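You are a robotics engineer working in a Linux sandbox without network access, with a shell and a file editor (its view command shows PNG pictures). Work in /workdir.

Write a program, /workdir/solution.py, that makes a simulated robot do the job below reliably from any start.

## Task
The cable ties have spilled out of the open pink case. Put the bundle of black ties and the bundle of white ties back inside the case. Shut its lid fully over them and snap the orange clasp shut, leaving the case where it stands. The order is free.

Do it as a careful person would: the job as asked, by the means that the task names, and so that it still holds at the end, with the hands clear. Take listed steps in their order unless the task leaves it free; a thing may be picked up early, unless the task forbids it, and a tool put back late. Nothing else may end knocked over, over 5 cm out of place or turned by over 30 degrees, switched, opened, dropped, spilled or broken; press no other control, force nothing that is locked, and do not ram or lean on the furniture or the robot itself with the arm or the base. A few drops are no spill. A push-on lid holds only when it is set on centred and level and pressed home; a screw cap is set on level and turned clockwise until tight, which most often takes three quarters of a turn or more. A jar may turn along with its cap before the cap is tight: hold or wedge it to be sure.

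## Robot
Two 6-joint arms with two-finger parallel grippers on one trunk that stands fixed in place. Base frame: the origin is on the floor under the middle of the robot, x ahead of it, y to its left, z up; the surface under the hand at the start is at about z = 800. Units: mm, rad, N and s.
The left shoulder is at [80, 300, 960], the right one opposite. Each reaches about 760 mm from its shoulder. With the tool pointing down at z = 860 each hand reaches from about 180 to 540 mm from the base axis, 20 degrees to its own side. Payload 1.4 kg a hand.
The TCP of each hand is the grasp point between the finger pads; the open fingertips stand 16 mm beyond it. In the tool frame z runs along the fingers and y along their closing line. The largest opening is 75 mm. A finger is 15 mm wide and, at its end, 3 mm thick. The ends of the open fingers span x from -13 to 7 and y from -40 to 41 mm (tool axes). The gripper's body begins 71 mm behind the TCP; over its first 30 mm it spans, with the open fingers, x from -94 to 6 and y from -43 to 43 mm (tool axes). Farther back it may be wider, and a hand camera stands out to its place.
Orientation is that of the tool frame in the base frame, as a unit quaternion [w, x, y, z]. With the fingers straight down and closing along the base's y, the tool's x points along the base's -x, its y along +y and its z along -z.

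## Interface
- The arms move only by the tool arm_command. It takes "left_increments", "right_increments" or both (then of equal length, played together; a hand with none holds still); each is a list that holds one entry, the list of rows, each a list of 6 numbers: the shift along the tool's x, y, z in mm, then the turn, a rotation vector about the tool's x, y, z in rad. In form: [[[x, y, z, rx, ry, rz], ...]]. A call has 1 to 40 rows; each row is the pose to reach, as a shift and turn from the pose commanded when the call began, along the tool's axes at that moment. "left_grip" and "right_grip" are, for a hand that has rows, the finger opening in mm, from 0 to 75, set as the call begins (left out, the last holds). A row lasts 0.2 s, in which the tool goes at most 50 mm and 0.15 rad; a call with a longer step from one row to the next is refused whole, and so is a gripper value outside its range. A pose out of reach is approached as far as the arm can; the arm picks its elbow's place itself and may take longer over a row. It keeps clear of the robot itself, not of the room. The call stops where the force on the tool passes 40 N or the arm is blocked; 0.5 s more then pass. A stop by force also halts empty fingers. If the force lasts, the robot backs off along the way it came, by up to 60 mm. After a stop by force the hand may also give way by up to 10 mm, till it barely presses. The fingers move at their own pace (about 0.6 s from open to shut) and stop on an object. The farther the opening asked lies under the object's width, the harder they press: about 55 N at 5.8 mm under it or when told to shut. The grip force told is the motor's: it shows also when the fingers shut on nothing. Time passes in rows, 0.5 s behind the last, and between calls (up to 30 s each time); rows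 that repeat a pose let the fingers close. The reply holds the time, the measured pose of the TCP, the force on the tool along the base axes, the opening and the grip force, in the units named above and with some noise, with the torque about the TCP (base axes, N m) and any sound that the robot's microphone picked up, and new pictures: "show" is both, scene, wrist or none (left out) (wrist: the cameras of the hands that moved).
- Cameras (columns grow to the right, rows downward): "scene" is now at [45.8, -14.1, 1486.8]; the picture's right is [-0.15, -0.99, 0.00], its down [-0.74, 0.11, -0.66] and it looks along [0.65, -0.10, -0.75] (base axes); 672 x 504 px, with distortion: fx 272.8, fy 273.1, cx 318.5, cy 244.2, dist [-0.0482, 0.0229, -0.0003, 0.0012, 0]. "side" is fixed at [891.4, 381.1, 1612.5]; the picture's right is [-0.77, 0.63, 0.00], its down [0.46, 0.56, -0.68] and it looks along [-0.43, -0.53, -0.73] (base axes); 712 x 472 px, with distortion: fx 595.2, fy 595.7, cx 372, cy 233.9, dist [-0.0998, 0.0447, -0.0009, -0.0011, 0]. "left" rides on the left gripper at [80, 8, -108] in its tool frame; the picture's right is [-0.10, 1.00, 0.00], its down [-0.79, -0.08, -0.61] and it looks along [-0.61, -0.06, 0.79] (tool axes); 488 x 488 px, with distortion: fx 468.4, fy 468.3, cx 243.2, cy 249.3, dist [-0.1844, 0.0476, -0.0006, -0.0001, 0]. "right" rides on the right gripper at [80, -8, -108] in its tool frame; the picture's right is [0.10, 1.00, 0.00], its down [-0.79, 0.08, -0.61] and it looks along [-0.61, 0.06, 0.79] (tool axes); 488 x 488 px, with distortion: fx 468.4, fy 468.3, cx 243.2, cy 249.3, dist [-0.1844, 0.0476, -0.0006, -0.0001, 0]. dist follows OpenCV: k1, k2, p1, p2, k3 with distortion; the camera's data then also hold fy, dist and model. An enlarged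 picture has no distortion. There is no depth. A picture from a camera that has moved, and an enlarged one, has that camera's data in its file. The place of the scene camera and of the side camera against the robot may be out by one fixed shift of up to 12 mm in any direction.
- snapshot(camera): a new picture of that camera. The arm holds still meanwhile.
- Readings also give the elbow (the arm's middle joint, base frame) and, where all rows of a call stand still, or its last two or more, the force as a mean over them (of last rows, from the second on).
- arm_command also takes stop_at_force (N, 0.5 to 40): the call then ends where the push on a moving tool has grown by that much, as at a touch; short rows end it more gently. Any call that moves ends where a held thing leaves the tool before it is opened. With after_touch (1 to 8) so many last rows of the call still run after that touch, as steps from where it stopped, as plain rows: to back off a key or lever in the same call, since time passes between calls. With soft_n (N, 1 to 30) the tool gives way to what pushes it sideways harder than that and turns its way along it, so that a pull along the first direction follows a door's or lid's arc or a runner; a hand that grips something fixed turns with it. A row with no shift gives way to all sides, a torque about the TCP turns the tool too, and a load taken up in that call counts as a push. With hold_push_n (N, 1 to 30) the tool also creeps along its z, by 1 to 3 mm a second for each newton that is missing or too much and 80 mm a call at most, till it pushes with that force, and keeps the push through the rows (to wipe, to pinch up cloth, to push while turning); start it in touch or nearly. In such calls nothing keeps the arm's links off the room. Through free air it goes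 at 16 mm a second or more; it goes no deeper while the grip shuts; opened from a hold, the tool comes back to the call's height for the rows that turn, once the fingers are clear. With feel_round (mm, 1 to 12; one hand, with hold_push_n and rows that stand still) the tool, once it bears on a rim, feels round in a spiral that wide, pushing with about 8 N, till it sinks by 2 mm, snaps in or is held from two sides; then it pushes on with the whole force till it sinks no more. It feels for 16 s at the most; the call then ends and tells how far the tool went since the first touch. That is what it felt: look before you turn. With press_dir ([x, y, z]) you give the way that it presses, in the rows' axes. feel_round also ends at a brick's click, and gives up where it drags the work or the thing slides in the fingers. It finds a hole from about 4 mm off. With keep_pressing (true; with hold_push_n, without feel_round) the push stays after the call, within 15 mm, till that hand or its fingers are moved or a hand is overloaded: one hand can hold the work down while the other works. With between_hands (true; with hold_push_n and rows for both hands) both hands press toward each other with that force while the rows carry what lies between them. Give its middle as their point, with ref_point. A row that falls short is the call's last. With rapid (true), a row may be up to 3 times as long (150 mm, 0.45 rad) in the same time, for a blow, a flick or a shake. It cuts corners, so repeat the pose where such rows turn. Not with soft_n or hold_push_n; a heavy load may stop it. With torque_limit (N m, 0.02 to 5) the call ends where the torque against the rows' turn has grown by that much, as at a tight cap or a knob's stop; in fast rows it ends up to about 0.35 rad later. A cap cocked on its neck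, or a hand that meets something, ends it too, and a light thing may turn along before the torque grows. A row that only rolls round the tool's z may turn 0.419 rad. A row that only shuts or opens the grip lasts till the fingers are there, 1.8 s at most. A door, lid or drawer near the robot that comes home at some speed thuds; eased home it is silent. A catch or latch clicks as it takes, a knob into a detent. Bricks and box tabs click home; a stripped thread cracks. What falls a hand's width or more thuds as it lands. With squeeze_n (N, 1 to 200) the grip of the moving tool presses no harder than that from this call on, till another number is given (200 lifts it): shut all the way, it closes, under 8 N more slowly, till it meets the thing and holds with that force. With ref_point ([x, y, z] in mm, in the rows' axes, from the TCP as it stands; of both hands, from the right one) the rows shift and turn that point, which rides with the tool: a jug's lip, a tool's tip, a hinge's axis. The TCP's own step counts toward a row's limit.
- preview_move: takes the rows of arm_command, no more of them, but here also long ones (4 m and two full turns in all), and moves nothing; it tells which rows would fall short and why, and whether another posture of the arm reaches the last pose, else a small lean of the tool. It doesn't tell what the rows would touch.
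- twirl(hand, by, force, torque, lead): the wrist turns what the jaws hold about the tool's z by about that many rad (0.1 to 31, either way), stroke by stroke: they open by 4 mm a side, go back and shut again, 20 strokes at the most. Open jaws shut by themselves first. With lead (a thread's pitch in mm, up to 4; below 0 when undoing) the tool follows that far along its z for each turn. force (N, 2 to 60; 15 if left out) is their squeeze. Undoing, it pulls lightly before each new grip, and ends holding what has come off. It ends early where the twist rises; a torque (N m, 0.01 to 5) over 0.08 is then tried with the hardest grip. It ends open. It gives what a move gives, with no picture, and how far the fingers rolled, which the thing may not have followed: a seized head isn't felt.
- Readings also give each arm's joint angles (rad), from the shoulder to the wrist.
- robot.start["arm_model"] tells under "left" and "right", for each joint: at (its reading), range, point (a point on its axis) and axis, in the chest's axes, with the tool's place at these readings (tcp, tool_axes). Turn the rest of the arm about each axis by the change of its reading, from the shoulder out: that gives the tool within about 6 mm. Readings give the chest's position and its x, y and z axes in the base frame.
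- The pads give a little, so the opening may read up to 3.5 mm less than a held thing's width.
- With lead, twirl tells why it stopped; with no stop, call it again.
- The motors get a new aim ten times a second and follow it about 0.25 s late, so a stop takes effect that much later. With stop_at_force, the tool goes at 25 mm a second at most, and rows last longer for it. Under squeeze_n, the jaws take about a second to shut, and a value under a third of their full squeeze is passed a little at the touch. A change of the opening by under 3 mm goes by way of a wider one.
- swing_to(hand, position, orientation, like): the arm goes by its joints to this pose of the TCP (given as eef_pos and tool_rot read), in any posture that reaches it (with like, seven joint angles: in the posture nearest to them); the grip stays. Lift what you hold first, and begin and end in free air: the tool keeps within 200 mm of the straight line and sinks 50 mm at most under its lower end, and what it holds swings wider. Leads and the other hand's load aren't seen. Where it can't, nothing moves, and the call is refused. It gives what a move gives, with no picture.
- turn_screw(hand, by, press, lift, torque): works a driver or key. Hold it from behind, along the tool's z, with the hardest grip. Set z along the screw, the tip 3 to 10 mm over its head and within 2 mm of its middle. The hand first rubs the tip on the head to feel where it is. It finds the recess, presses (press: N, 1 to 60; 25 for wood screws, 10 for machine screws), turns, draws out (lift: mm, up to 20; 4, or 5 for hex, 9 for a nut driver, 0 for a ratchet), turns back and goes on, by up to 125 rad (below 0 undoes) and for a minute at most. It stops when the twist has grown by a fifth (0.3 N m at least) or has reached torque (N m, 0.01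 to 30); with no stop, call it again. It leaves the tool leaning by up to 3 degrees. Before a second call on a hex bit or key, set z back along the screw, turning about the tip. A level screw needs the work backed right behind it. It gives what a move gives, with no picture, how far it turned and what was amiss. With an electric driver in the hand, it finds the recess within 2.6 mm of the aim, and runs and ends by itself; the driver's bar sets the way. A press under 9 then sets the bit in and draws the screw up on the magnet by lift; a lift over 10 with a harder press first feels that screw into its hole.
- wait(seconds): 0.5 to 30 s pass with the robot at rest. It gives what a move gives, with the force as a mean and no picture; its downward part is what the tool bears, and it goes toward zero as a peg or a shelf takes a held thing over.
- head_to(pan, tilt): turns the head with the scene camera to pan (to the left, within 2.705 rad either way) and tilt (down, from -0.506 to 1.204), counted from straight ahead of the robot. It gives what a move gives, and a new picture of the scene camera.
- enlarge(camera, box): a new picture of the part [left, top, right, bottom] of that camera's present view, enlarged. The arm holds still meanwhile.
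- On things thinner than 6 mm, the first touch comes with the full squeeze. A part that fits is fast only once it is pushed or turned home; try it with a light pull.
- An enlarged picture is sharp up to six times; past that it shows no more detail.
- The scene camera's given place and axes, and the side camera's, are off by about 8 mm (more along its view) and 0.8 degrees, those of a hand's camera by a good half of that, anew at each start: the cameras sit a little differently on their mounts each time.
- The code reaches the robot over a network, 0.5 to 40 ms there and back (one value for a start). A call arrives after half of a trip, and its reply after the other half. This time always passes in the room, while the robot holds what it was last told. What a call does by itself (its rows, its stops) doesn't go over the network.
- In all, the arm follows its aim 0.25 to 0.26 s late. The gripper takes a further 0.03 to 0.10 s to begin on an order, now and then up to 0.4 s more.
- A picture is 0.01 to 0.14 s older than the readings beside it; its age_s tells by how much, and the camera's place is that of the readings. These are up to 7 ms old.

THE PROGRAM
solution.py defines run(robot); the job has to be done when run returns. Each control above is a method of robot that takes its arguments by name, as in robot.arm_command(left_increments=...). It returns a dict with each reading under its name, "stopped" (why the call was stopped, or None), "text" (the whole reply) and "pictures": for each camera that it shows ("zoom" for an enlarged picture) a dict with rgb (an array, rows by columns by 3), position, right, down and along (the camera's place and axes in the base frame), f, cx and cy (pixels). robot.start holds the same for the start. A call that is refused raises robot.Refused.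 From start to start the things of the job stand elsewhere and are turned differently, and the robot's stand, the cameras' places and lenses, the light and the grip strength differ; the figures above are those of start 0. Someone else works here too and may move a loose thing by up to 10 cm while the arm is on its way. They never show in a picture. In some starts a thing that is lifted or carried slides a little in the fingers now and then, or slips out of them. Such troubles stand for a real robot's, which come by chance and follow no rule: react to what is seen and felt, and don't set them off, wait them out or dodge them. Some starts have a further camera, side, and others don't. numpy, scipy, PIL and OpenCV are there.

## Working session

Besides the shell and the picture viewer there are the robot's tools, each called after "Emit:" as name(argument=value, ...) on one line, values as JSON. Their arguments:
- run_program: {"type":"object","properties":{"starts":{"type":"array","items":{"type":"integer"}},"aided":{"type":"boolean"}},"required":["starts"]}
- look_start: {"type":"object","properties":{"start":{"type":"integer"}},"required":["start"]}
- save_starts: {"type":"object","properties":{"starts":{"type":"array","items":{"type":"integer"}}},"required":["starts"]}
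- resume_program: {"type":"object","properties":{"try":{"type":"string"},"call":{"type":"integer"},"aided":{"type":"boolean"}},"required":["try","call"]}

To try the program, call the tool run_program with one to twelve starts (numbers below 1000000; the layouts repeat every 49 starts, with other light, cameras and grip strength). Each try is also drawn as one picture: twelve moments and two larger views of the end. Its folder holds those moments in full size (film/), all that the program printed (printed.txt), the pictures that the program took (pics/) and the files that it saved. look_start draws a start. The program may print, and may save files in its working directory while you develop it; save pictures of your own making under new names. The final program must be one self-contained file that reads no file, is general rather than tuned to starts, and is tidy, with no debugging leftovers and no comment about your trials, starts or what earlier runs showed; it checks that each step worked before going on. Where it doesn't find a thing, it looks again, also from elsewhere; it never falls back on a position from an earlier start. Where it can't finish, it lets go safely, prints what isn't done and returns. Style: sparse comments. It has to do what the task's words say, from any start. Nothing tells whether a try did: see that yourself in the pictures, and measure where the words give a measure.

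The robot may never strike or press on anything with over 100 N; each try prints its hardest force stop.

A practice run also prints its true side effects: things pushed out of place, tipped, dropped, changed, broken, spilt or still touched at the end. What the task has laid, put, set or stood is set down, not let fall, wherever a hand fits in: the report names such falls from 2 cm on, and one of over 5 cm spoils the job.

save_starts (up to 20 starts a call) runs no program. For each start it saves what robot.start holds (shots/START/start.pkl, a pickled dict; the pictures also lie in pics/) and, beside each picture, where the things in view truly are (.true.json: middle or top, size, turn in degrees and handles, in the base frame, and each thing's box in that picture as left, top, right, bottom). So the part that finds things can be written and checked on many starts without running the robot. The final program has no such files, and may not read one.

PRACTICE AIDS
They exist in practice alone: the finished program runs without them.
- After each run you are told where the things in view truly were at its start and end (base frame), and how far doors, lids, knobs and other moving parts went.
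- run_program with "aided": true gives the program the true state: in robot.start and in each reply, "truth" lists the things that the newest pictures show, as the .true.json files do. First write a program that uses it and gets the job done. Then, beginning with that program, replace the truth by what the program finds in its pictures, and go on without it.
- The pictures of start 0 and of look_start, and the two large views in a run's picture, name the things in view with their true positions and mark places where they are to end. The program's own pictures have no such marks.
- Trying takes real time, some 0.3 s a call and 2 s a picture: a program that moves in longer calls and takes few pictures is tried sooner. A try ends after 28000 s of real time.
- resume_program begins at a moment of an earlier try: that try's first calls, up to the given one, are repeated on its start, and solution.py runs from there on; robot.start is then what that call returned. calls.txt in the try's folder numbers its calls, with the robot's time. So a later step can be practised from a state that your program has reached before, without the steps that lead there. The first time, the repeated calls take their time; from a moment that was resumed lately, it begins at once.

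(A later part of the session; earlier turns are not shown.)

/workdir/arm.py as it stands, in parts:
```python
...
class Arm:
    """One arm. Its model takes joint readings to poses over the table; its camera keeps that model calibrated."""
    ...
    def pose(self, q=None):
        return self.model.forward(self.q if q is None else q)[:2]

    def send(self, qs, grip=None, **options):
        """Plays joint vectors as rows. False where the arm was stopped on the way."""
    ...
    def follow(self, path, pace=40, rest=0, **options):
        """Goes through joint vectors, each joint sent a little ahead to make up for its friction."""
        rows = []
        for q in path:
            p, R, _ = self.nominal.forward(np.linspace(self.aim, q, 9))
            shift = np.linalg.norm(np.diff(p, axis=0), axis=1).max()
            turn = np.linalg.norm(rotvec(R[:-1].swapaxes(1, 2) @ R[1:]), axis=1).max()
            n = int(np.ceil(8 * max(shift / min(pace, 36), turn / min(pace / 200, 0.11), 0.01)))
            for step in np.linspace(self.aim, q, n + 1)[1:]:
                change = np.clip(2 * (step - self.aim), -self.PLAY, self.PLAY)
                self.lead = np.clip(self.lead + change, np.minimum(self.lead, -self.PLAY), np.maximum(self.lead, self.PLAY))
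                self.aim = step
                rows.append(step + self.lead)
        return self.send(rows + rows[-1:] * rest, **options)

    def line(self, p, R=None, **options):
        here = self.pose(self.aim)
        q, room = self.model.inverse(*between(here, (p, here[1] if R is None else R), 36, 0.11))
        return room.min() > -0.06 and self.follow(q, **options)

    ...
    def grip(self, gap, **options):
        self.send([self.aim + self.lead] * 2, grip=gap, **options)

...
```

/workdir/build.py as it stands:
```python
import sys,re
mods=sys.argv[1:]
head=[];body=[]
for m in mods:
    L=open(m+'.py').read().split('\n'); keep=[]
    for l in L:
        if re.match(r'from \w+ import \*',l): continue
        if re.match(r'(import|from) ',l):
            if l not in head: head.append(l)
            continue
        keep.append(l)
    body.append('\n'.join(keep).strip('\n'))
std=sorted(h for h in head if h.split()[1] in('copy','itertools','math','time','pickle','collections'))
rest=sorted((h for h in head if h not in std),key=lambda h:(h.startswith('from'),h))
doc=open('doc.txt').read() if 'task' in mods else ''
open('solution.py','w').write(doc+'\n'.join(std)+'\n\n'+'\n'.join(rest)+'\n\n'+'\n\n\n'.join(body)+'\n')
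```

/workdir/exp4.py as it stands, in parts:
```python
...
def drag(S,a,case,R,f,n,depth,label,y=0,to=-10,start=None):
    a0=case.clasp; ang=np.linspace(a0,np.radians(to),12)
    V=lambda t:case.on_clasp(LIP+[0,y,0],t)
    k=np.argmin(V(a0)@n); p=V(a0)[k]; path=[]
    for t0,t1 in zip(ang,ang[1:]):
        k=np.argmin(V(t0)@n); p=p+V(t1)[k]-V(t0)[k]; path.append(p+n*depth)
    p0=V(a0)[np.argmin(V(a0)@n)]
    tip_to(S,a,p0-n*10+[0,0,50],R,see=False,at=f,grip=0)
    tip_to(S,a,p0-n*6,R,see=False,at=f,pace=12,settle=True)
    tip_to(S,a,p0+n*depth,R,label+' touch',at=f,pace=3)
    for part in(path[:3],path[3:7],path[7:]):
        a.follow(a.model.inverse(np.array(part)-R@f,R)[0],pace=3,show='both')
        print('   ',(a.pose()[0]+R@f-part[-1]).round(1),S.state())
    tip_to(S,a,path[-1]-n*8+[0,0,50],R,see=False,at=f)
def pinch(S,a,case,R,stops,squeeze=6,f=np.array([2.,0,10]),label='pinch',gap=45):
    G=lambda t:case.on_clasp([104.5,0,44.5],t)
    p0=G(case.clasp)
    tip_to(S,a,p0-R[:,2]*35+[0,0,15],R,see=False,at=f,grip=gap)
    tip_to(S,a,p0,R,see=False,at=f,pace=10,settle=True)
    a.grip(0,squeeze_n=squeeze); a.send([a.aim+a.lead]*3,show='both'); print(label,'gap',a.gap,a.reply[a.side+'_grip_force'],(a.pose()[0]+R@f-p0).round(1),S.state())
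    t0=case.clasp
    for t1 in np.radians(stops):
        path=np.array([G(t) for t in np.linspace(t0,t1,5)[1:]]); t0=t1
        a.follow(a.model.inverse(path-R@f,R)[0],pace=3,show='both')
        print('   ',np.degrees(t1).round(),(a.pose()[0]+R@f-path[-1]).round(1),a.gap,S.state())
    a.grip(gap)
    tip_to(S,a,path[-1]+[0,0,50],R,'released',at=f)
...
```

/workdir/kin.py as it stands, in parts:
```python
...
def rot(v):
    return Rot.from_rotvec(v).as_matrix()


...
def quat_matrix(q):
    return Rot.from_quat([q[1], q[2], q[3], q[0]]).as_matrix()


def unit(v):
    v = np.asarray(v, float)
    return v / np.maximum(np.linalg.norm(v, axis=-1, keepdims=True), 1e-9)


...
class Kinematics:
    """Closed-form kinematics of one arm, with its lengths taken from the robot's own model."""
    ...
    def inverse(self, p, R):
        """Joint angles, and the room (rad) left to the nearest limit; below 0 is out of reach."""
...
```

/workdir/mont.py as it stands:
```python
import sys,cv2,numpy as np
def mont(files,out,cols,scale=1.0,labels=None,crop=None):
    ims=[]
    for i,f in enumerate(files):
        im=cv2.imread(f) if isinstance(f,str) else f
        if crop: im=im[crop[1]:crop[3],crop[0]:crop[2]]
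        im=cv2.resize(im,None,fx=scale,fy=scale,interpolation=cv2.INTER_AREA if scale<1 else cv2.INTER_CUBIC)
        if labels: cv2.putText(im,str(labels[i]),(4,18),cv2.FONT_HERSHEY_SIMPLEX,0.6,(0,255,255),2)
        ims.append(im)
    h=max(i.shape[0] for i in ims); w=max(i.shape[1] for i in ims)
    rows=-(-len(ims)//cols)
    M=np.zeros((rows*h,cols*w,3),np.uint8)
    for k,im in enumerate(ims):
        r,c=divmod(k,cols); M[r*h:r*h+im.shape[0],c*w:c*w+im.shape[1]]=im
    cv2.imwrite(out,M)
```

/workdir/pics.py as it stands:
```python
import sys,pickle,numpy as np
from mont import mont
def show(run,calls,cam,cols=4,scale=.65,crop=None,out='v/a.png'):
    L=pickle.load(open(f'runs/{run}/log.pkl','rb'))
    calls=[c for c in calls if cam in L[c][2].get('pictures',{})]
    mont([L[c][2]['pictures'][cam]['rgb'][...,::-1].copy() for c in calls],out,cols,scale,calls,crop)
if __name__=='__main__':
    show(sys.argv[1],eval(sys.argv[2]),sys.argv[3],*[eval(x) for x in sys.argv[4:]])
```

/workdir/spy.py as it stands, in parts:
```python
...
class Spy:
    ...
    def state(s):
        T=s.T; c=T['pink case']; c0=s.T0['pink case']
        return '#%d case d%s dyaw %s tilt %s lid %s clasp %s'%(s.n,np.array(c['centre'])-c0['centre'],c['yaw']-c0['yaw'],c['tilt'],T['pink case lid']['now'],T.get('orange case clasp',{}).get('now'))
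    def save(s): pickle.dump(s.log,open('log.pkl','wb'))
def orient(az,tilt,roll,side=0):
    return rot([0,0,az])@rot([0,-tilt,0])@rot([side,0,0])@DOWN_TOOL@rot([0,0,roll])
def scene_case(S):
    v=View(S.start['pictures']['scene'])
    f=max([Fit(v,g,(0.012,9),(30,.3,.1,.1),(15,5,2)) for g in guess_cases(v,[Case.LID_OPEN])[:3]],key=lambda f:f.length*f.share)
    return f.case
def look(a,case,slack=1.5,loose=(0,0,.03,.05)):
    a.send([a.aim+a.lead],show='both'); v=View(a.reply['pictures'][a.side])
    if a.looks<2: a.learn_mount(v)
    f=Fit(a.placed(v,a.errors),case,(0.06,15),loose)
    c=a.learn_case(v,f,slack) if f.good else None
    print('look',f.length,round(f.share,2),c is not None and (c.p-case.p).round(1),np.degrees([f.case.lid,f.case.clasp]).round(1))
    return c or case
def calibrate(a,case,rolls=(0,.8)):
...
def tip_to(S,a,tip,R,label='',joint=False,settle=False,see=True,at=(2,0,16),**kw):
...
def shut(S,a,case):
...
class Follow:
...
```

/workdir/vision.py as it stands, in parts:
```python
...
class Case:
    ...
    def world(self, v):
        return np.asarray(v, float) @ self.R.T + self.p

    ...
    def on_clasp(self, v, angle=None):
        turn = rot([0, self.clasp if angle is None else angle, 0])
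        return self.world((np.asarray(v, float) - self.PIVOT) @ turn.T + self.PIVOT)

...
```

```bash
cd /workdir && cat > t13.py <<'E'
from kin import *
import pickle,glob,sys
np.set_printoptions(suppress=True,linewidth=200,precision=2)
for run in sys.argv[1:]:
  L=pickle.load(open(f'runs/{run}/log.pkl','rb')); st=L[0][2]
  for h in('right','left'):
    K=Kinematics(st,h); p,R=np.array(st[h+'_eef_pos']),quat_matrix(st[h+'_tool_rot']); qp=K.inverse(p,R)[0]; X=[]
    for name,kw,o in L[1:]:
        if h+'_increments' not in kw: continue
        r=np.array(kw[h+'_increments'][0][-1]); p,R=p+R@r[:3],R@rot(r[3:])
        qc=K.inverse(p,R)[0]; q=K.inverse(np.array(o[h+'_eef_pos']),quat_matrix(o[h+'_tool_rot']))[0]
        X.append(np.degrees([q-qp,qc-q])); qp=q
    if not X: continue
    X=np.array(X); print(run,h)
    for j in range(6):
        d,e=X[:,0,j],X[:,1,j]; o=''
        for lo,hi in((-999,-8),(-8,-2),(-2,-.4),(-.4,.4),(.4,2),(2,8),(8,999)):
            m=(d>lo)&(d<=hi); o+=' | %5.2f±%.2f'%(np.median(e[m]),np.std(e[m])) if m.sum()>1 else ' |           '
        print(j+1,o)
E
python t13.py 008_start4 009_start47 010_start47
```

```text
008_start4 right
1  |            |            | -0.20±0.09 | -0.19±0.21 |  0.19±0.03 |  0.29±0.05 |  0.11±0.32
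2  | -0.42±0.10 |            | -0.76±0.04 |  0.50±0.56 |  0.75±0.24 |  0.86±0.16 |  0.75±0.03
3  | -0.78±0.67 | -0.59±0.30 | -0.76±0.21 | -0.35±0.82 |  0.11±0.53 |            |  0.19±0.17
4  | -0.13±0.31 | -0.13±0.11 | -0.73±0.17 |  0.14±0.39 |  0.08±0.20 |  0.08±0.26 |  0.83±0.58
5  |            |            |  0.04±0.15 | -0.14±0.25 |  0.23±0.15 |  0.11±0.37 |           
6  |            |            | -0.14±0.10 | -0.10±0.25 |  0.37±0.28 |  0.27±0.09 |  0.35±0.10
009_start47 right
1  |            | -0.19±0.05 | -0.20±0.13 |  0.07±0.14 |  0.10±0.18 |  0.09±0.08 |  0.18±0.00
2  | -0.07±0.61 | -0.91±0.28 | -0.97±0.30 |  0.29±0.72 |  0.40±0.36 |  0.76±0.07 |  0.76±0.30
3  | -0.57±0.52 | -0.73±0.45 | -0.49±0.24 |  0.03±0.58 |  0.65±0.52 |  0.35±0.42 |  0.37±0.49
4  | -0.34±0.25 |  0.13±0.47 | -0.60±0.45 |  0.02±0.50 |  0.27±0.30 |  0.09±0.14 |  0.12±0.38
5  |            | -0.38±0.02 | -0.26±0.40 | -0.02±0.20 |  0.12±0.20 |  0.12±0.02 |           
6  | -0.27±0.05 |            | -0.36±0.52 |  0.04±0.28 |  0.13±0.19 |            |  0.30±0.12
010_start47 right
1  |            | -0.05±0.26 | -0.25±0.12 |  0.09±0.16 |  0.20±0.22 |  0.20±0.15 |  0.15±0.00
2  | -0.48±0.46 | -0.93±0.27 | -1.07±0.27 |  0.54±0.70 |            |  0.63±0.15 |  0.62±0.17
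3  | -0.32±0.31 | -0.00±0.60 | -0.38±0.54 |  0.04±0.42 |  0.31±0.33 |  0.49±0.30 |  0.37±0.22
4  | -0.30±0.26 | -0.15±0.43 | -0.12±0.29 | -0.06±0.36 |  0.44±0.37 |            |  0.22±0.33
5  |            | -0.38±0.11 |  0.06±0.33 |  0.06±0.28 |  0.13±0.14 |  0.04±0.04 |           
6  | -0.26±0.08 |            | -0.29±0.30 |  0.14±0.25 |  0.20±0.24 |            |  0.17±0.16
```

```bash
cd /workdir && sed -i 's/PLAY = np.radians(\[.*\])/PLAY = np.radians([0.2, 0.75, 0.5, 0.35, 0.22, 0.26])/; s/np.clip(2 \* (step - self.aim), -self.PLAY, self.PLAY)/np.clip(4 * (step - self.aim), -self.PLAY, self.PLAY)/' arm.py && python - <<'E'
s=open('exp4.py').read()
s=s[:s.index('def run')]
s+='''def lip(S,a,now,t0,t1,squeeze=25,f=np.array([2.3,0,16]),deep=104):
    case=now()
    G=lambda t:case.on_clasp([deep,0,45.35],t)
    Q=lambda t:orient(case.yaw,np.radians(t),np.pi/2)
    R=Q(t0); p0=G(case.clasp)
    tip_to(S,a,p0-R[:,2]*15+[0,0,25],R,see=False,at=f,grip=12)
    tip_to(S,a,p0-R[:,2]*12+[0,0,3],R,see=False,at=f,pace=10,settle=True)
    tip_to(S,a,p0,R,see=False,at=f,pace=4,settle=True)
    a.send([a.aim+a.lead],show='both'); print('in',(a.pose()[0]+R@f-p0).round(1),S.state())
    a.grip(0,squeeze_n=squeeze); a.send([a.aim+a.lead]*3,show='both'); print('lip gap',a.gap,a.reply[a.side+'_grip_force'],(a.pose()[0]+R@f-p0).round(1),S.state())
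    for t in(t0,(t0+t1)/2,t1):
        R=Q(t); p=G(np.radians(90-t))
        a.line(p-R@f,R,pace=4,show='both')
        print('   ',t,(a.pose()[0]+R@f-p).round(1),a.gap,S.state())
    a.grip(12)
    tip_to(S,a,p-R[:,2]*12+[0,0,2],R,'out',at=f,pace=5)
    tip_to(S,a,p-R[:,2]*12+[0,0,40],R,'released',at=f)
def push(S,a,now,t,depth=3):
    case=now(); Q=orient(case.yaw,t,1.57)
    under=Q[:,1]*np.sign(-Q[2,1]); n=unit(under+Q[:,2]*.18); f=np.array([-2,4.2*np.sign(-Q[2,1]),8])
    drag(S,a,case,Q,f,n,depth,'top %.2f'%t)
def run(robot):
    S=Spy(robot); case=scene_case(S); a=Arm(S,'right')
    case=calibrate(a,case,(0,1.57))
    case=shut(S,a,case)
    R=orient(case.yaw,.55,1.57)
    tip_to(S,a,case.world([130,0,80]),R,joint=True,see=False,grip=12)
    case=look(a,case,10,(0,0,.1,.05)); now=Follow(S,case)
    lip(S,a,now,30,52)
    push(S,a,now,.7)
    if now().clasp>.1: push(S,a,now,.45)
    if now().clasp>.1: push(S,a,now,.2)
    S.save()
'''
open('exp4.py','w').write(s)
E
python build.py kin vision arm spy exp4 && python -c "import solution"
```

```text
(no output)
```

Emit:
run_program(starts=[47], aided=true)

```text
start 47: the program ran to its end; ended at 93 s after 50 calls; force stops 1, the hardest at 47 N; side effects: none; picture: runs/011_start47/film.png
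truly, at the start (base frame, mm): black cable tie bundle middle [354.0, 138.0, 806.0], turned -9.0 degrees; pink case middle [433.0, -98.0, 818.0], turned 9.0 degrees; white cable tie bundle middle [629.0, 35.0, 806.0], turned 53.0 degrees; pink case lid middle [421.0, -16.0, 889.0], turned to 110.0 degrees (shut 0.0, open 110.0); orange case clasp middle [544.0, -81.0, 815.0], turned to 70.0 degrees (shut 0.0, open 70.0); green pen middle [342.0, 257.0, 804.0], turned -110.0 degrees; wound stator middle [420.0, -429.0, 824.0], turned 178.0 degrees; wound stator middle [464.0, -430.0, 861.0], turned -92.0 degrees; wound stator middle [508.0, -429.0, 898.0], turned 179.0 degrees; wound stator middle [508.0, -430.0, 824.0], turned -89.0 degrees; wound stator middle [552.0, -429.0, 861.0], turned 179.0 degrees; wound stator middle [552.0, -431.0, 935.0], turned 180.0 degrees; slotted stator middle [372.0, 500.0, 836.0], turned -149.0 degrees; wound stator middle [419.0, -521.0, 861.0], turned -88.0 degrees; wound stator middle [375.0, -522.0, 824.0], turned 179.0 degrees; tally book middle [594.0, 223.0, 804.0], turned -172.0 degrees
truly, at the end (base frame, mm): black cable tie bundle middle [354.0, 138.0, 806.0], turned -9.0 degrees; pink case middle [433.0, -100.0, 818.0], turned 7.0 degrees; white cable tie bundle middle [629.0, 35.0, 806.0], turned 53.0 degrees; pink case lid middle [434.0, -100.0, 841.0], turned to -0.0 degrees (shut 0.0, open 110.0); orange case clasp middle [545.0, -86.0, 815.0], turned to 69.6 degrees (shut 0.0, open 70.0); green pen middle [342.0, 257.0, 804.0], turned -110.0 degrees; slotted stator middle [372.0, 500.0, 836.0], turned -149.0 degrees; tally book middle [594.0, 223.0, 804.0], turned -172.0 degrees; black-grip vice lever middle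 [808.0, -50.0, 930.0], turned to 0.0 degrees (shut 0.0, open 100.0); wound stator middle [552.0, -431.0, 935.0], turned 180.0 degrees; wound stator middle [596.0, -429.0, 898.0], turned -88.0 degrees; wound stator middle [508.0, -429.0, 898.0], turned 179.0 degrees; wound stator middle [552.0, -429.0, 861.0], turned 179.0 degrees; wound stator middle [640.0, -430.0, 935.0], turned -179.0 degrees; wound stator middle [640.0, -429.0, 861.0], turned -179.0 degrees; wound stator middle [596.0, -429.0, 824.0], turned -90.0 degrees
truly, parts that move: pink case lid turns from 0 (shut) to 110 (open) degrees: 110 at the start, -0.1 to 110 on the way, -0 at the end; orange case clasp turns from 0 (shut) to 70 (open) degrees: 70 at the start, 57.9 to 70 on the way, 69.6 at the end; black-grip vice lever turns from 0 (shut) to 100 (open) degrees: 0 at the start, 0 to 0 on the way, 0 at the end
1.0] gap 0.2 #11 case d[0. 0. 0.] dyaw 0.0 tilt 0 lid -0.0 clasp 70.0
look 312 0.99 [ 2.8 -3.7  0. ] [-0.3 71.3]
in [3.3 1.3 5. ] #20 case d[3. 1. 0.] dyaw 0.0 tilt 0 lid -0.0 clasp 69.8
lip gap 3.2 26.9 [3.2 1.1 3.1] #22 case d[6. 1. 0.] dyaw 0.0 tilt 0 lid -0.0 clasp 70.0
    30 [ 4.1  1.5 -1.3] 3.2 #23 case d[6. 1. 0.] dyaw -1.0 tilt 0 lid -0.0 clasp 70.0
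    41.0 [0.6 0.6 9. ] 3.3 #24 case d[2. 0. 4.] dyaw -1.0 tilt 2 lid -0.0 clasp 58.8
    52 [-3.6  3.8 31.8] 2.3 #25 case d[-2.  1. 16.] dyaw 0.0 tilt 10 lid -0.1 clasp 58.0
   # 26 None {'right hand out of reach, approached as far as the arm can': "row 1 (row 1: the arm can't take that pose from this posture; short by 0.0 mm and 0.052 rad)"}
   # 27 stopped in row 8 (right hand): the force on the tool passed its limit at 47 N (the readings are from after the stop); the commanded pose is now the measured one {}
out err [ 3.9  8.8 30.2] F [-0.2, -1.3, 5.9] gap 9.6 #27 case d[-5.  2. 18.] dyaw 2.0 tilt 11 lid -0.0 clasp 58.0
released err [2.5 0.1 2.3] F [4.2, 0.0, 7.6] gap 8.1 #28 case d[-4. -2. 23.] dyaw -1.0 tilt 14 lid -0.0 clasp 57.9
   # 30 stopped in row 6 (right hand): the held thing left the tool; the commanded pose is now the measured one {}
top 0.70 touch err [2.5 0.2 6.8] F [4.9, 1.4, -0.5] gap 0.0 #31 case d[12.  0.  0.] dyaw -1.0 tilt 0 lid -0.0 clasp 60.0
    [-0.5 -0.8  3. ] #32 case d[8. 0. 0.] dyaw -1.0 tilt 0 lid -0.0 clasp 60.0
    [-0.6 -1.8  2.3] #33 case d[7. 0. 0.] dyaw -1.0 tilt 0 lid -0.0 clasp 60.0
    [-2.5  0.1  1.5] #34 case d[7. 0. 0.] dyaw -1.0 tilt 0 lid -0.0 clasp 60.0
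top 0.45 touch err [3.4 1.2 3. ] F [8.6, 2.6, -1.3] gap 0.0 #41 case d[7. 0. 0.] dyaw -1.0 tilt 0 lid -0.0 clasp 60.0
    [-0.7 -2.   0.3] #42 case d[7. 0. 0.] dyaw -1.0 tilt 0 lid -0.0 clasp 60.2
    [-1.8 -0.8 -1.4] #43 case d[7. 0. 0.] dyaw -1.0 tilt 0 lid -0.0 clasp 60.2
    [-2.  -0.4  0.8] #44 case d[7. 0. 0.] dyaw -1.0 tilt 0 lid -0.0 clasp 60.2
UNREACH  -0.3792023019866244 [0.32273122 1.25696782 0.26015231 1.48947783 1.58517887 1.75254775]
UNREACH  -0.1786435740377394 [0.32409776 1.31533286 0.33150874 1.35980952 1.58544511 1.75388916]
top 0.20 touch err [ 0.8 -0.4  2.7] F [-7.6, -3.9, 1.5] gap 0.0 #46 case d[ 6. -1.  0.] dyaw -1.0 tilt 0 lid -0.0 clasp 66.3
    [-3.3 -0.5 -1.5] #47 case d[ 0. -2.  0.] dyaw -2.0 tilt 0 lid -0.0 clasp 69.6
    [-1.5  0.2  0.4] #48 case d[ 0. -2.  0.] dyaw -2.0 tilt 0 lid -0.0 clasp 69.6
    [-1.8 -1.3 -0.9] #49 case d[ 0. -2.  0.] dyaw -2.0 tilt 0 lid -0.0 clasp 69.6
```

```bash
cd /workdir && python pics.py 011_start47 "[13,20,22,23,24,25,32,42]" right 4 0.65; cp v/a.png v/b.png; ls runs/011_start47/film; python pics.py 011_start47 "[13,20,22,23,24,25,27,28]" scene 4 1.6 "(230,130,430,330)"
```

```text
00_0s.png
01_11s.png
02_19s.png
03_33s.png
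04_42s.png
05_49s.png
06_53s.png
07_62s.png
08_71s.png
09_77s.png
10_87s.png
11_93s.png
```

View /workdir/v/b.png

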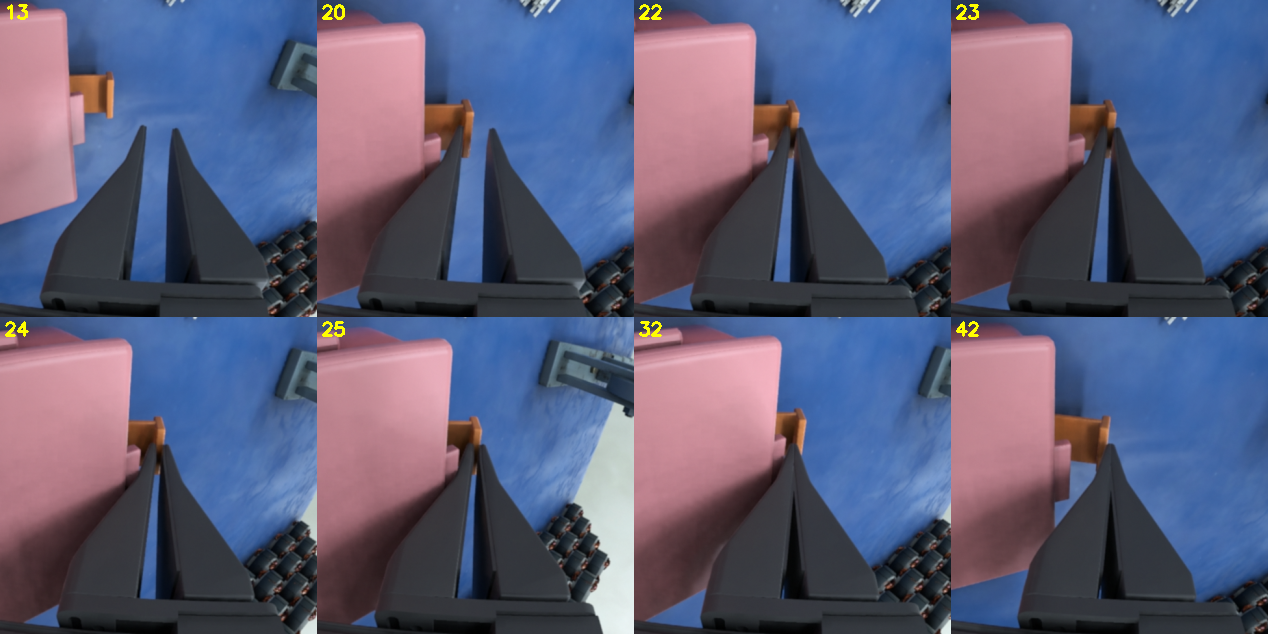

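View /workdir/v/a.png

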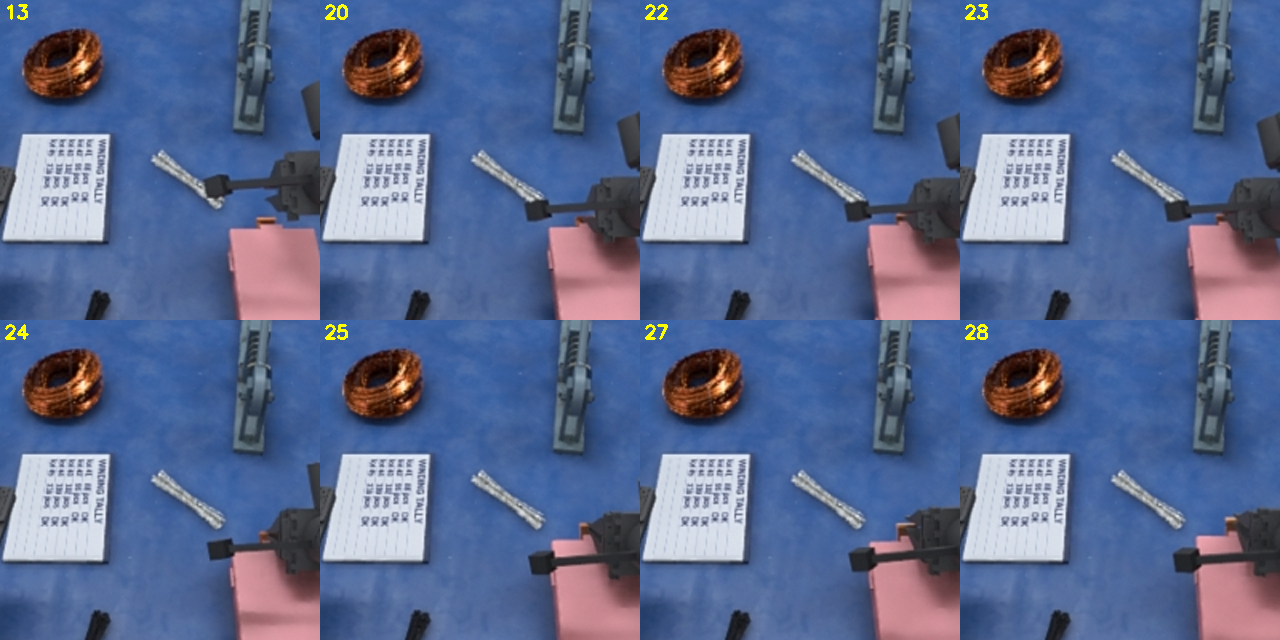

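```bash
cd /workdir && python - <<'E'
s=open('exp4.py').read()
s=s[:s.index('def pinch')]
s+='''def aligned(a,case,t,p,daz=0):
    az=np.arctan2(*(p-a.model.base)[[1,0]])+daz
    z=np.array([np.sin(t)*np.cos(az),np.sin(t)*np.sin(az),-np.cos(t)])
    c=unit(np.cross(case.R[:,1],z))
    Rs=[np.stack([np.cross(y,z),y,z],1) for y in(c,-c)]
    return max(Rs,key=lambda R:-abs(a.model.inverse(p,R)[0][5]))
def lip(S,a,now,R,end,squeeze=25,f=np.array([2.3,0,16]),deep=103.5):
    case=now()
    G=lambda t:case.on_clasp([deep,0,45.35],t)
    p0=G(case.clasp)
    tip_to(S,a,p0-R[:,2]*12+[0,0,3],R,see=False,at=f,pace=10,settle=True)
    tip_to(S,a,p0,R,see=False,at=f,pace=4,settle=True)
    a.send([a.aim+a.lead],show='both'); print('in',(a.pose()[0]+R@f-p0).round(1),S.state())
    a.grip(0,squeeze_n=squeeze); a.send([a.aim+a.lead]*3,show='both'); print('lip gap',a.gap,a.reply[a.side+'_grip_force'],(a.pose()[0]+R@f-p0).round(1),S.state())
    c=case.R.T@R[:,1]; a0=np.arctan2(abs(c[0]),abs(c[2])); print('aligned at',np.degrees(a0))
    for t in((a0+case.clasp)/2,a0,(a0+end)/2,end):
        Q=rot(case.R[:,1]*min(0,t-a0))@R; p=G(t)
        ok=a.line(p-Q@f,Q,pace=4,show='both')
        print('   ',ok,np.degrees(t).round(),(a.pose()[0]+Q@f-p).round(1),a.gap,S.state())
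    a.grip(8)
    tip_to(S,a,p-Q[:,2]*12+[0,0,2],Q,'out',at=f,pace=5)
    tip_to(S,a,p-Q[:,2]*40+[0,0,20],Q,'released',at=f)
def push(S,a,now,t,depth=3):
    case=now(); Q=aligned(a,case,t,case.world([115,0,45]))
    under=Q[:,1]*np.sign(-Q[2,1]); n=unit(under+Q[:,2]*.18); f=np.array([-2,4.2*np.sign(-Q[2,1]),8])
    drag(S,a,case,Q,f,n,depth,'top %.2f'%t)
def run(robot):
    S=Spy(robot); case=scene_case(S); a=Arm(S,'right')
    case=calibrate(a,case,(0,1.57))
    R=aligned(a,case,.8,case.world([125,0,22]))
    tip_to(S,a,case.world([125,0,22])-R[:,2]*130+[0,0,30],R,joint=True,see=False,grip=13)
    tip_to(S,a,case.world([125,0,22])-R[:,2]*40+[0,0,10],R,see=False)
    case=look(a,case,2,(0,0,.1,.05)); now=Follow(S,case)
    lip(S,a,now,R,np.radians(30))
    a.line(a.pose()[0]+[-120,0,120])
    shut(S,a,now())
    R=aligned(a,case,.75,case.world([115,0,45]))
    tip_to(S,a,case.world([110,0,85]),R,joint=True,see=False)
    c=now(); case=look(a,c,2,(0,0,.05,.1)); now=Follow(S,case)
    push(S,a,now,.72)
    if now().clasp>.1: push(S,a,now,.72,6)
    S.save()
'''
s=s.replace("tip_to(S,a,p0-n*10+[0,0,50]","tip_to(S,a,p0-n*4+[0,0,20]").replace("p0-n*6,R","p0-n*4,R").replace("path[-1]-n*8+[0,0,50]","path[-1]-R[:,2]*20+[0,0,30]")
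open('exp4.py','w').write(s)
E
python build.py kin vision arm spy exp4 && python -c "import solution"
```

```text
(no output)
```

Emit:
run_program(starts=[44], aided=true)

```text
start 44: the program ran to its end; ended at 84 s after 43 calls; force stops 0; side effects: none; picture: runs/012_start44/film.png
truly, at the start (base frame, mm): black cable tie bundle middle [361.0, 3.0, 806.0], turned 26.0 degrees; pink case middle [623.0, -175.0, 818.0], turned -13.0 degrees; white cable tie bundle middle [647.0, 5.0, 806.0], turned -119.0 degrees; pink case lid middle [642.0, -95.0, 889.0], turned to 110.0 degrees (shut 0.0, open 110.0); orange case clasp middle [733.0, -200.0, 815.0], turned to 70.0 degrees (shut 0.0, open 70.0); wound stator middle [370.0, -329.0, 824.0], turned 178.0 degrees; wound stator middle [414.0, -330.0, 861.0], turned -92.0 degrees; wound stator middle [325.0, -422.0, 824.0], turned 179.0 degrees; wound stator middle [369.0, -421.0, 861.0], turned -88.0 degrees; wound stator middle [458.0, -329.0, 898.0], turned 179.0 degrees; green pen middle [292.0, 208.0, 804.0], turned -110.0 degrees; wound stator middle [413.0, -422.0, 898.0], turned -180.0 degrees; wound stator middle [458.0, -330.0, 824.0], turned -89.0 degrees; wound stator middle [413.0, -422.0, 824.0], turned 179.0 degrees; wound stator middle [457.0, -423.0, 861.0], turned 178.0 degrees; wound stator middle [502.0, -329.0, 861.0], turned 179.0 degrees
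truly, at the end (base frame, mm): black cable tie bundle middle [361.0, 3.0, 806.0], turned 26.0 degrees; pink case middle [621.0, -178.0, 818.0], turned -12.0 degrees; white cable tie bundle middle [647.0, 5.0, 806.0], turned -119.0 degrees; pink case lid middle [622.0, -178.0, 841.0], turned to -0.0 degrees (shut 0.0, open 110.0); orange case clasp middle [731.0, -201.0, 815.0], turned to 70.0 degrees (shut 0.0, open 70.0); wound stator middle [678.0, -330.0, 861.0], turned -92.0 degrees; wound stator middle [725.0, -334.0, 898.0], turned -174.0 degrees; wound stator middle [685.0, -338.0, 935.0], turned -175.0 degrees; wound stator middle [635.0, -332.0, 898.0], turned -88.0 degrees; wound stator middle [722.0, -330.0, 824.0], turned -90.0 degrees; wound stator middle [767.0, -331.0, 861.0], turned -178.0 degrees; green pen middle [292.0, 208.0, 804.0], turned -110.0 degrees; wound stator middle [771.0, -332.0, 935.0], turned -178.0 degrees; wound stator middle [634.0, -330.0, 824.0], turned -89.0 degrees; wound stator middle [590.0, -329.0, 861.0], turned -179.0 degrees; wound stator middle [811.0, -330.0, 898.0], turned -88.0 degrees
truly, parts that move: pink case lid turns from 0 (shut) to 110 (open) degrees: 110 at the start, -0 to 110 on the way, -0 at the end; orange case clasp turns from 0 (shut) to 70 (open) degrees: 70 at the start, 70 to 70 on the way, 70 at the end; black-grip vice lever turns from 0 (shut) to 100 (open) degrees: 0 at the start, 0 to 0 on the way, 0 at the end; black-grip vice jaw slides from -14 (shut) to 2 (open) mm: -0 at the start, -0 to -0 on the way, -0 at the end
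look 812 0.98 [ 0.  -0.1  0. ] [110.1  70.8]
look 928 1.0 [0.2 0.3 0. ] [109.7  70.3]
look 356 0.98 [-0.  -0.5  0. ] [110.2  70.9]
in [ -5.4 -36.9  44.2] #18 case d[0. 0. 0.] dyaw 0.0 tilt 0 lid 110.0 clasp 70.0
lip gap 0.0 43.1 [ -4.6 -37.5  44.9] #20 case d[0. 0. 0.] dyaw 0.0 tilt 0 lid 110.0 clasp 70.0
aligned at 46.145988576631645
    True 58.0 [ -3.2 -36.4  40.4] 0.0 #21 case d[0. 0. 0.] dyaw 0.0 tilt 0 lid 110.0 clasp 70.0
    True 46.0 [ -2.7 -32.7  38.2] 0.0 #22 case d[0. 0. 0.] dyaw 0.0 tilt 0 lid 110.0 clasp 70.0
    True 38.0 [  8.6 -30.1  53.1] 0.0 #23 case d[0. 0. 0.] dyaw 0.0 tilt 0 lid 110.0 clasp 70.0
    True 30.0 [ 16.8 -24.7  71.9] 0.0 #24 case d[0. 0. 0.] dyaw 0.0 tilt 0 lid 110.0 clasp 70.0
out err [ 16.9 -17.2  65.5] F [9.5, -2.3, 6.0] gap 7.9 #26 case d[0. 0. 0.] dyaw 0.0 tilt 0 lid 110.0 clasp 70.0
released err [11.5  1.6 35.2] F [11.1, 1.3, 2.7] gap 7.9 #27 case d[0. 0. 0.] dyaw 0.0 tilt 0 lid 110.0 clasp 70.0
   # 31 None {'heard': 'thud'}
off err [-0.4  0.1 -0.6] F [-1.0, 0.2, -3.4] gap 0.0 #33 case d[ 0. -3.  0.] dyaw 1.0 tilt 0 lid -0.0 clasp 70.0
look 320 0.98 [ 0.1 -1.1  0. ] [-1.3 72.5]
UNREACH  -0.37568349295441283 [ 0.20190504  1.40649952  0.24541167  0.76357128  1.60791422 -1.28787867]
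UNREACH  -0.35269286763256735 [ 0.20190504  1.44387319  0.24541167  0.72619761  1.60791422 -1.28787867]
UNREACH top 0.72 touch -0.3157619749642442 [ 0.20547636  1.4529487   0.24541167  0.71722645  1.61026678 -1.28518969]
    [-3.5  1.6 25.9] #36 case d[ 0. -3.  0.] dyaw 1.0 tilt 0 lid -0.0 clasp 70.0
    [ 2.3  3.3 10.6] #37 case d[ 0. -3.  0.] dyaw 1.0 tilt 0 lid -0.0 clasp 70.0
    [2.4 3.3 0.6] #38 case d[-1. -3.  0.] dyaw 1.0 tilt 0 lid -0.0 clasp 70.0
UNREACH  -0.3679300256078746 [ 0.20221563  1.40618998  0.24541167  0.76388322  1.60796992 -1.28763548]
UNREACH  -0.3449379980096794 [ 0.20221563  1.44363084  0.24541167  0.72644236  1.60796992 -1.28763548]
UNREACH top 0.72 touch -0.29249551838074006 [ 0.20734486  1.4566664   0.24541167  0.71355887  1.61134864 -1.2837733 ]
    [-0.5 -0.7 26. ] #40 case d[-1. -3.  0.] dyaw 1.0 tilt 0 lid -0.0 clasp 70.0
    [-0.4  3.6  1.3] #41 case d[-1. -3.  0.] dyaw 1.0 tilt 0 lid -0.0 clasp 70.0
    [3.1 2.2 2.5] #42 case d[-2. -3.  0.] dyaw 1.0 tilt 0 lid -0.0 clasp 70.0
```

View /workdir/runs/012_start44/film.png

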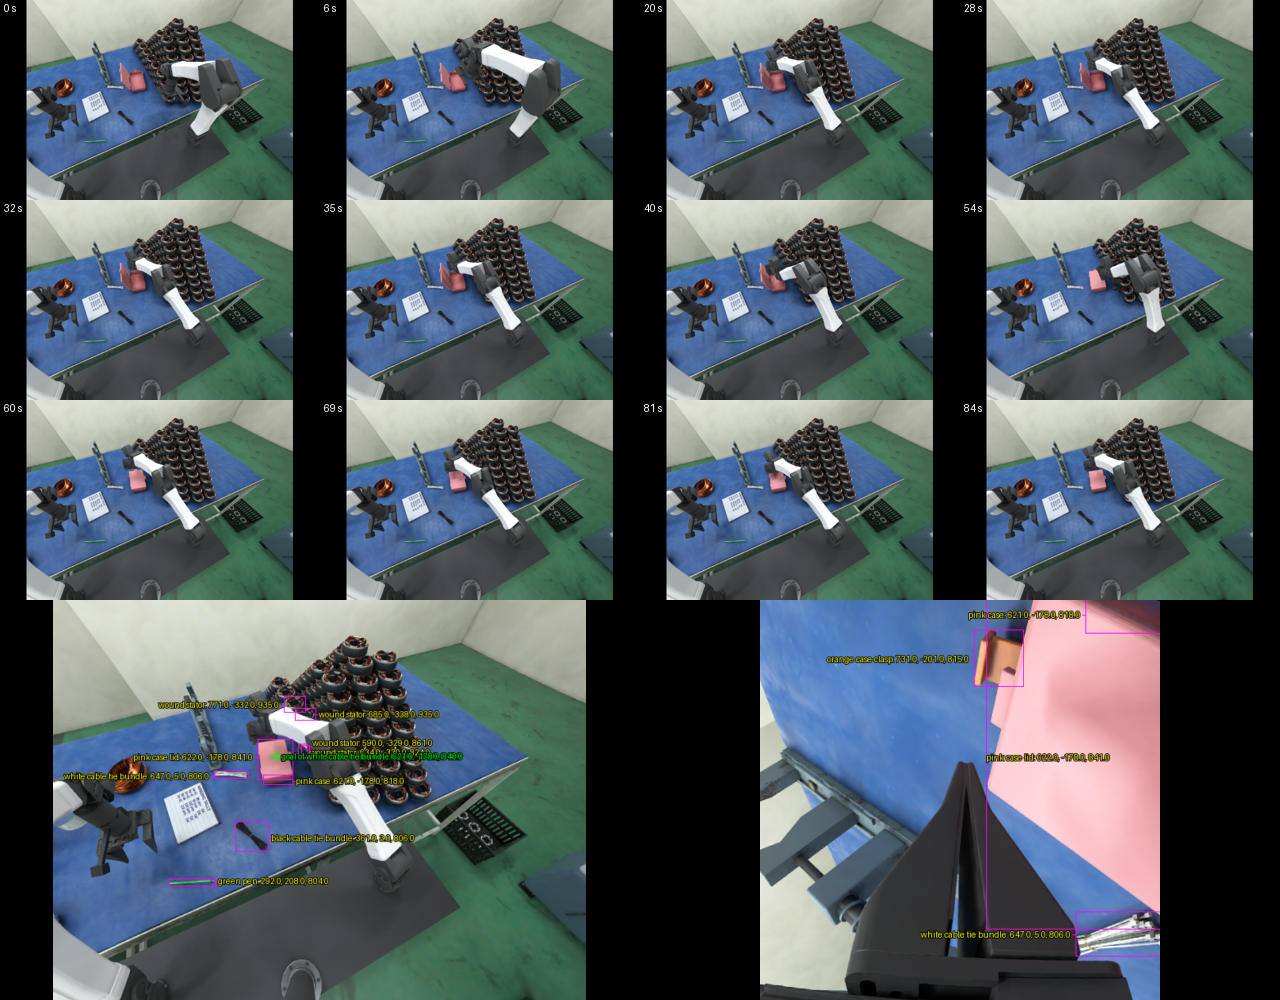

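```bash
cd /workdir && python - <<'E'
s=open('exp4.py').read()
s=s[:s.index('def run')]
s+='''def reopen(S,a,case,R):
    if case.clasp>1.15: return
    tip_to(S,a,case.world([104,0,80]),R,see=False)
    path=[case.on_clasp([100,0,44.3],t) for t in np.linspace(case.clasp,1.3,10)]
    tip_to(S,a,path[0]+[0,0,8],R,see=False,pace=10)
    a.follow(a.model.inverse(np.array(path)-R@[2,0,16],R)[0],pace=3)
    tip_to(S,a,path[-1]+[0,0,60],R,'reopened')
def run(robot):
    S=Spy(robot); case=scene_case(S); a=Arm(S,'right'); b=Arm(S,'left')
    case=calibrate(b,case,(0,))
    b.follow([b.model.inverse(np.array([330,300,1000.]),orient(0,.5,0))[0]])
    case=calibrate(a,case,(0,1.57))
    case=shut(S,a,case)
    R=orient(case.yaw,.6,1.57)
    tip_to(S,a,case.world([135,0,85]),R,joint=True,see=False)
    case=look(a,case,3,(0,0,.1,.05)); now=Follow(S,case)
    p=case.world([-70,30,44.6]); Q=orient(np.arctan2(*(p-b.model.base)[[1,0]]),.7,0)
    tip_to(S,b,p+[0,0,60],Q,joint=True,grip=0,see=False)
    tip_to(S,b,p+[0,0,5],Q,pace=10,see=False)
    tip_to(S,b,p-[0,0,14],Q,'hold',pace=4)
    for t,depth in((.75,3),(.6,3),(.4,3)):
        push(S,a,now,t,depth)
        reopen(S,a,now(),R)
    case=now(); R=orient(case.yaw+.2,.55,1.57)
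    drag(S,a,case,R,np.array([7.7,0,6]),R[:,0],4,'side',y=-12.7,to=25)
    S.save()
'''
open('exp4.py','w').write(s)
E
python build.py kin vision arm spy exp4 && python -c "import solution"
```

```text
(no output)
```

Emit:
run_program(starts=[47], aided=true)

```text
start 47: the program ran to its end; ended at 166 s after 68 calls; force stops 0; side effects: tie case lid is still touched; picture: runs/013_start47/film.png
truly, at the start (base frame, mm): black cable tie bundle middle [354.0, 138.0, 806.0], turned -9.0 degrees; pink case middle [433.0, -98.0, 818.0], turned 9.0 degrees; white cable tie bundle middle [629.0, 35.0, 806.0], turned 53.0 degrees; pink case lid middle [421.0, -16.0, 889.0], turned to 110.0 degrees (shut 0.0, open 110.0); orange case clasp middle [544.0, -81.0, 815.0], turned to 70.0 degrees (shut 0.0, open 70.0); green pen middle [342.0, 257.0, 804.0], turned -110.0 degrees; wound stator middle [420.0, -429.0, 824.0], turned 178.0 degrees; wound stator middle [464.0, -430.0, 861.0], turned -92.0 degrees; wound stator middle [508.0, -429.0, 898.0], turned 179.0 degrees; wound stator middle [508.0, -430.0, 824.0], turned -89.0 degrees; wound stator middle [552.0, -429.0, 861.0], turned 179.0 degrees; wound stator middle [552.0, -431.0, 935.0], turned 180.0 degrees; slotted stator middle [372.0, 500.0, 836.0], turned -149.0 degrees; wound stator middle [419.0, -521.0, 861.0], turned -88.0 degrees; wound stator middle [375.0, -522.0, 824.0], turned 179.0 degrees; tally book middle [594.0, 223.0, 804.0], turned -172.0 degrees
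truly, at the end (base frame, mm): black cable tie bundle middle [354.0, 138.0, 806.0], turned -9.0 degrees; pink case middle [452.0, -109.0, 818.0], turned 4.0 degrees; white cable tie bundle middle [629.0, 35.0, 806.0], turned 53.0 degrees; pink case lid middle [452.0, -110.0, 841.0], turned to -0.0 degrees (shut 0.0, open 110.0); orange case clasp middle [564.0, -101.0, 816.0], turned to 65.1 degrees (shut 0.0, open 70.0); black-grip vice lever middle [808.0, -50.0, 930.0], turned to 0.0 degrees (shut 0.0, open 100.0); wound stator middle [552.0, -429.0, 861.0], turned 179.0 degrees; wound stator middle [596.0, -429.0, 898.0], turned -88.0 degrees; wound stator middle [552.0, -431.0, 935.0], turned 180.0 degrees; wound stator middle [508.0, -429.0, 898.0], turned 179.0 degrees; wound stator middle [596.0, -429.0, 824.0], turned -90.0 degrees; wound stator middle [640.0, -429.0, 861.0], turned -179.0 degrees; wound stator middle [508.0, -430.0, 824.0], turned -89.0 degrees; wound stator middle [640.0, -430.0, 935.0], turned -179.0 degrees; wound stator middle [464.0, -430.0, 861.0], turned -92.0 degrees; wound stator middle [684.0, -429.0, 898.0], turned -92.0 degrees
truly, parts that move: pink case lid turns from 0 (shut) to 110 (open) degrees: 110 at the start, -0 to 110 on the way, -0 at the end; orange case clasp turns from 0 (shut) to 70 (open) degrees: 70 at the start, -0 to 70 on the way, 65.1 at the end; black-grip vice lever turns from 0 (shut) to 100 (open) degrees: 0 at the start, 0 to 0 on the way, 0 at the end
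 71.3]
hold err [  6.8 -13.1  21. ] F [-1.6, 0.0, 6.9] gap 0.2 #21 case d[ 9. -8.  0.] dyaw 2.0 tilt 0 lid -0.0 clasp 70.0
top 0.75 touch err [-9.4  8.7 63.6] F [-4.7, -1.4, -0.2] gap 0.1 #21 case d[ 9. -8.  0.] dyaw 2.0 tilt 0 lid -0.0 clasp 70.0
   # 27 None {'right hand out of reach, approached as far as the arm can': 'row 16 (row 16: the arm would meet the other arm; short by 4.0 mm and 0.0 rad)'}
    [ 3.3  3.6 -3.5] #27 case d[ 10. -17.   0.] dyaw -4.0 tilt 0 lid -0.0 clasp 70.0
   # 28 None {'right hand out of reach, approached as far as the arm can': 'row 1 (row 1: the arm would meet the other arm; short by 7.0 mm and 0.0 rad)'}
    [ 14.9   5.4 -14.7] #28 case d[ 10. -17.   0.] dyaw -4.0 tilt 0 lid -0.0 clasp 70.0
   # 29 None {'right hand out of reach, approached as far as the arm can': 'row 1 (row 1: the arm would meet the other arm; short by 6.0 mm and 0.0 rad)'}
    [ 29.9   8.  -21. ] #29 case d[ 10. -17.   0.] dyaw -4.0 tilt 0 lid -0.0 clasp 70.0
   # 30 None {'right hand out of reach, approached as far as the arm can': 'row 1 (row 1: the arm would meet the other arm; short by 29.0 mm and 0.0 rad)'}
top 0.60 touch err [0.4 0.  3.2] F [6.8, 2.9, -0.6] gap 0.1 #36 case d[ 10. -18.   0.] dyaw -4.0 tilt 0 lid -0.0 clasp 66.6
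    [-0.9 -1.5  2.1] #37 case d[ 10. -18.   0.] dyaw -4.0 tilt 0 lid -0.0 clasp 58.4
    [-4.  -0.8  0.5] #38 case d[ 10. -18.   0.] dyaw -4.0 tilt 0 lid -0.0 clasp 45.8
    [-3.2 -1.   2.5] #39 case d[ 10. -18.   0.] dyaw -4.0 tilt 0 lid -0.0 clasp 45.8
reopened err [-2.2 -1.8  4. ] F [2.5, 1.3, -0.8] gap 0.1 #45 case d[20. -9.  0.] dyaw -5.0 tilt 0 lid -0.0 clasp 46.2
top 0.40 touch err [0.8 0.5 1.8] F [13.0, 5.5, 0.1] gap 0.1 #51 case d[ 20. -10.   0.] dyaw -5.0 tilt 0 lid -0.0 clasp 46.5
    [1.1 0.4 1.7] #52 case d[ 20. -10.   0.] dyaw -5.0 tilt 0 lid -0.0 clasp 36.8
    [2.7 0.7 3.9] #53 case d[ 19. -10.   0.] dyaw -5.0 tilt 0 lid -0.0 clasp 19.2
    [4.  0.7 7. ] #54 case d[ 19. -10.   0.] dyaw -5.0 tilt 0 lid -0.0 clasp -0.0
reopened err [-0.5  0.6  2. ] F [-1.2, 0.4, -2.4] gap 0.1 #59 case d[ 19. -11.   0.] dyaw -5.0 tilt 0 lid -0.0 clasp 69.6
side touch err [ 1.4 -3.   0.5] F [-2.6, -1.5, 1.2] gap 0.1 #64 case d[ 19. -11.   0.] dyaw -5.0 tilt 0 lid -0.0 clasp 69.6
    [ 0.4 -2.3  2.8] #65 case d[ 19. -11.   0.] dyaw -5.0 tilt 0 lid -0.0 clasp 69.5
    [-3.8 -3.3  1.1] #66 case d[ 19. -11.   0.] dyaw -5.0 tilt 0 lid -0.0 clasp 67.9
    [-3.8 -1.5 -0.1] #67 case d[ 19. -11.   0.] dyaw -5.0 tilt 0 lid -0.0 clasp 65.1
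```

```bash
cd /workdir && python - <<'E'
s=open('exp4.py').read()
s=s[:s.index('def run')]
s+='''def pinch(S,a,case,R,stops,squeeze=6,f=np.array([2.,0,10]),turn=0,gap=45):
    G=lambda t:case.on_clasp([104.5,0,44.5],t)
    p0=G(case.clasp)
    tip_to(S,a,p0-R[:,2]*25+[0,0,15],R,see=False,at=f,grip=gap)
    tip_to(S,a,p0,R,see=False,at=f,pace=10,settle=True)
    a.grip(0,squeeze_n=squeeze); a.send([a.aim+a.lead]*5,show='both'); print('pinch',squeeze,'gap',a.gap,a.reply[a.side+'_grip_force'],(a.pose()[0]+R@f-p0).round(1),S.state())
    t0=case.clasp
    for t1 in np.radians(stops):
        ts=np.linspace(t0,t1,5)[1:]; t0=t1
        path=np.array([G(t) for t in ts]); Q=rot(np.outer((ts-case.clasp)*turn,case.R[:,1]))@R
        a.follow(a.model.inverse(path-Q@f,Q)[0],pace=5,show='both')
        print('   ',np.degrees(t1).round(),(a.pose()[0]+a.pose()[1]@f-path[-1]).round(1),a.gap,S.state())
    a.grip(gap)
    tip_to(S,a,path[-1]+[0,0,50],Q[-1],'released',at=f)
def run(robot):
    S=Spy(robot); case=scene_case(S); a=Arm(S,'right')
    case=calibrate(a,case,(0,1.57))
    case=shut(S,a,case)
    L=orient(case.yaw,.6,1.57)
    def relook(case):
        tip_to(S,a,case.world([130,0,75]),L,joint=True,see=False)
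        return Follow(S,look(a,case,3,(0,0,.05,.05)))
    now=relook(case)
    R=orient(case.yaw,.55,0)
    pinch(S,a,now(),R,(50,30),1.2,np.array([3.,0,13]))
    now=relook(now())
    if now().clasp>1: pinch(S,a,now(),orient(case.yaw,.25,0),(60,45,35),15,turn=.85); now=relook(now())
    push(S,a,now,.7)
    now=relook(now())
    if now().clasp>.1: push(S,a,now,.5)
    S.save()
'''
open('exp4.py','w').write(s)
E
python build.py kin vision arm spy exp4 && python -c "import solution"
```

```text
(no output)
```

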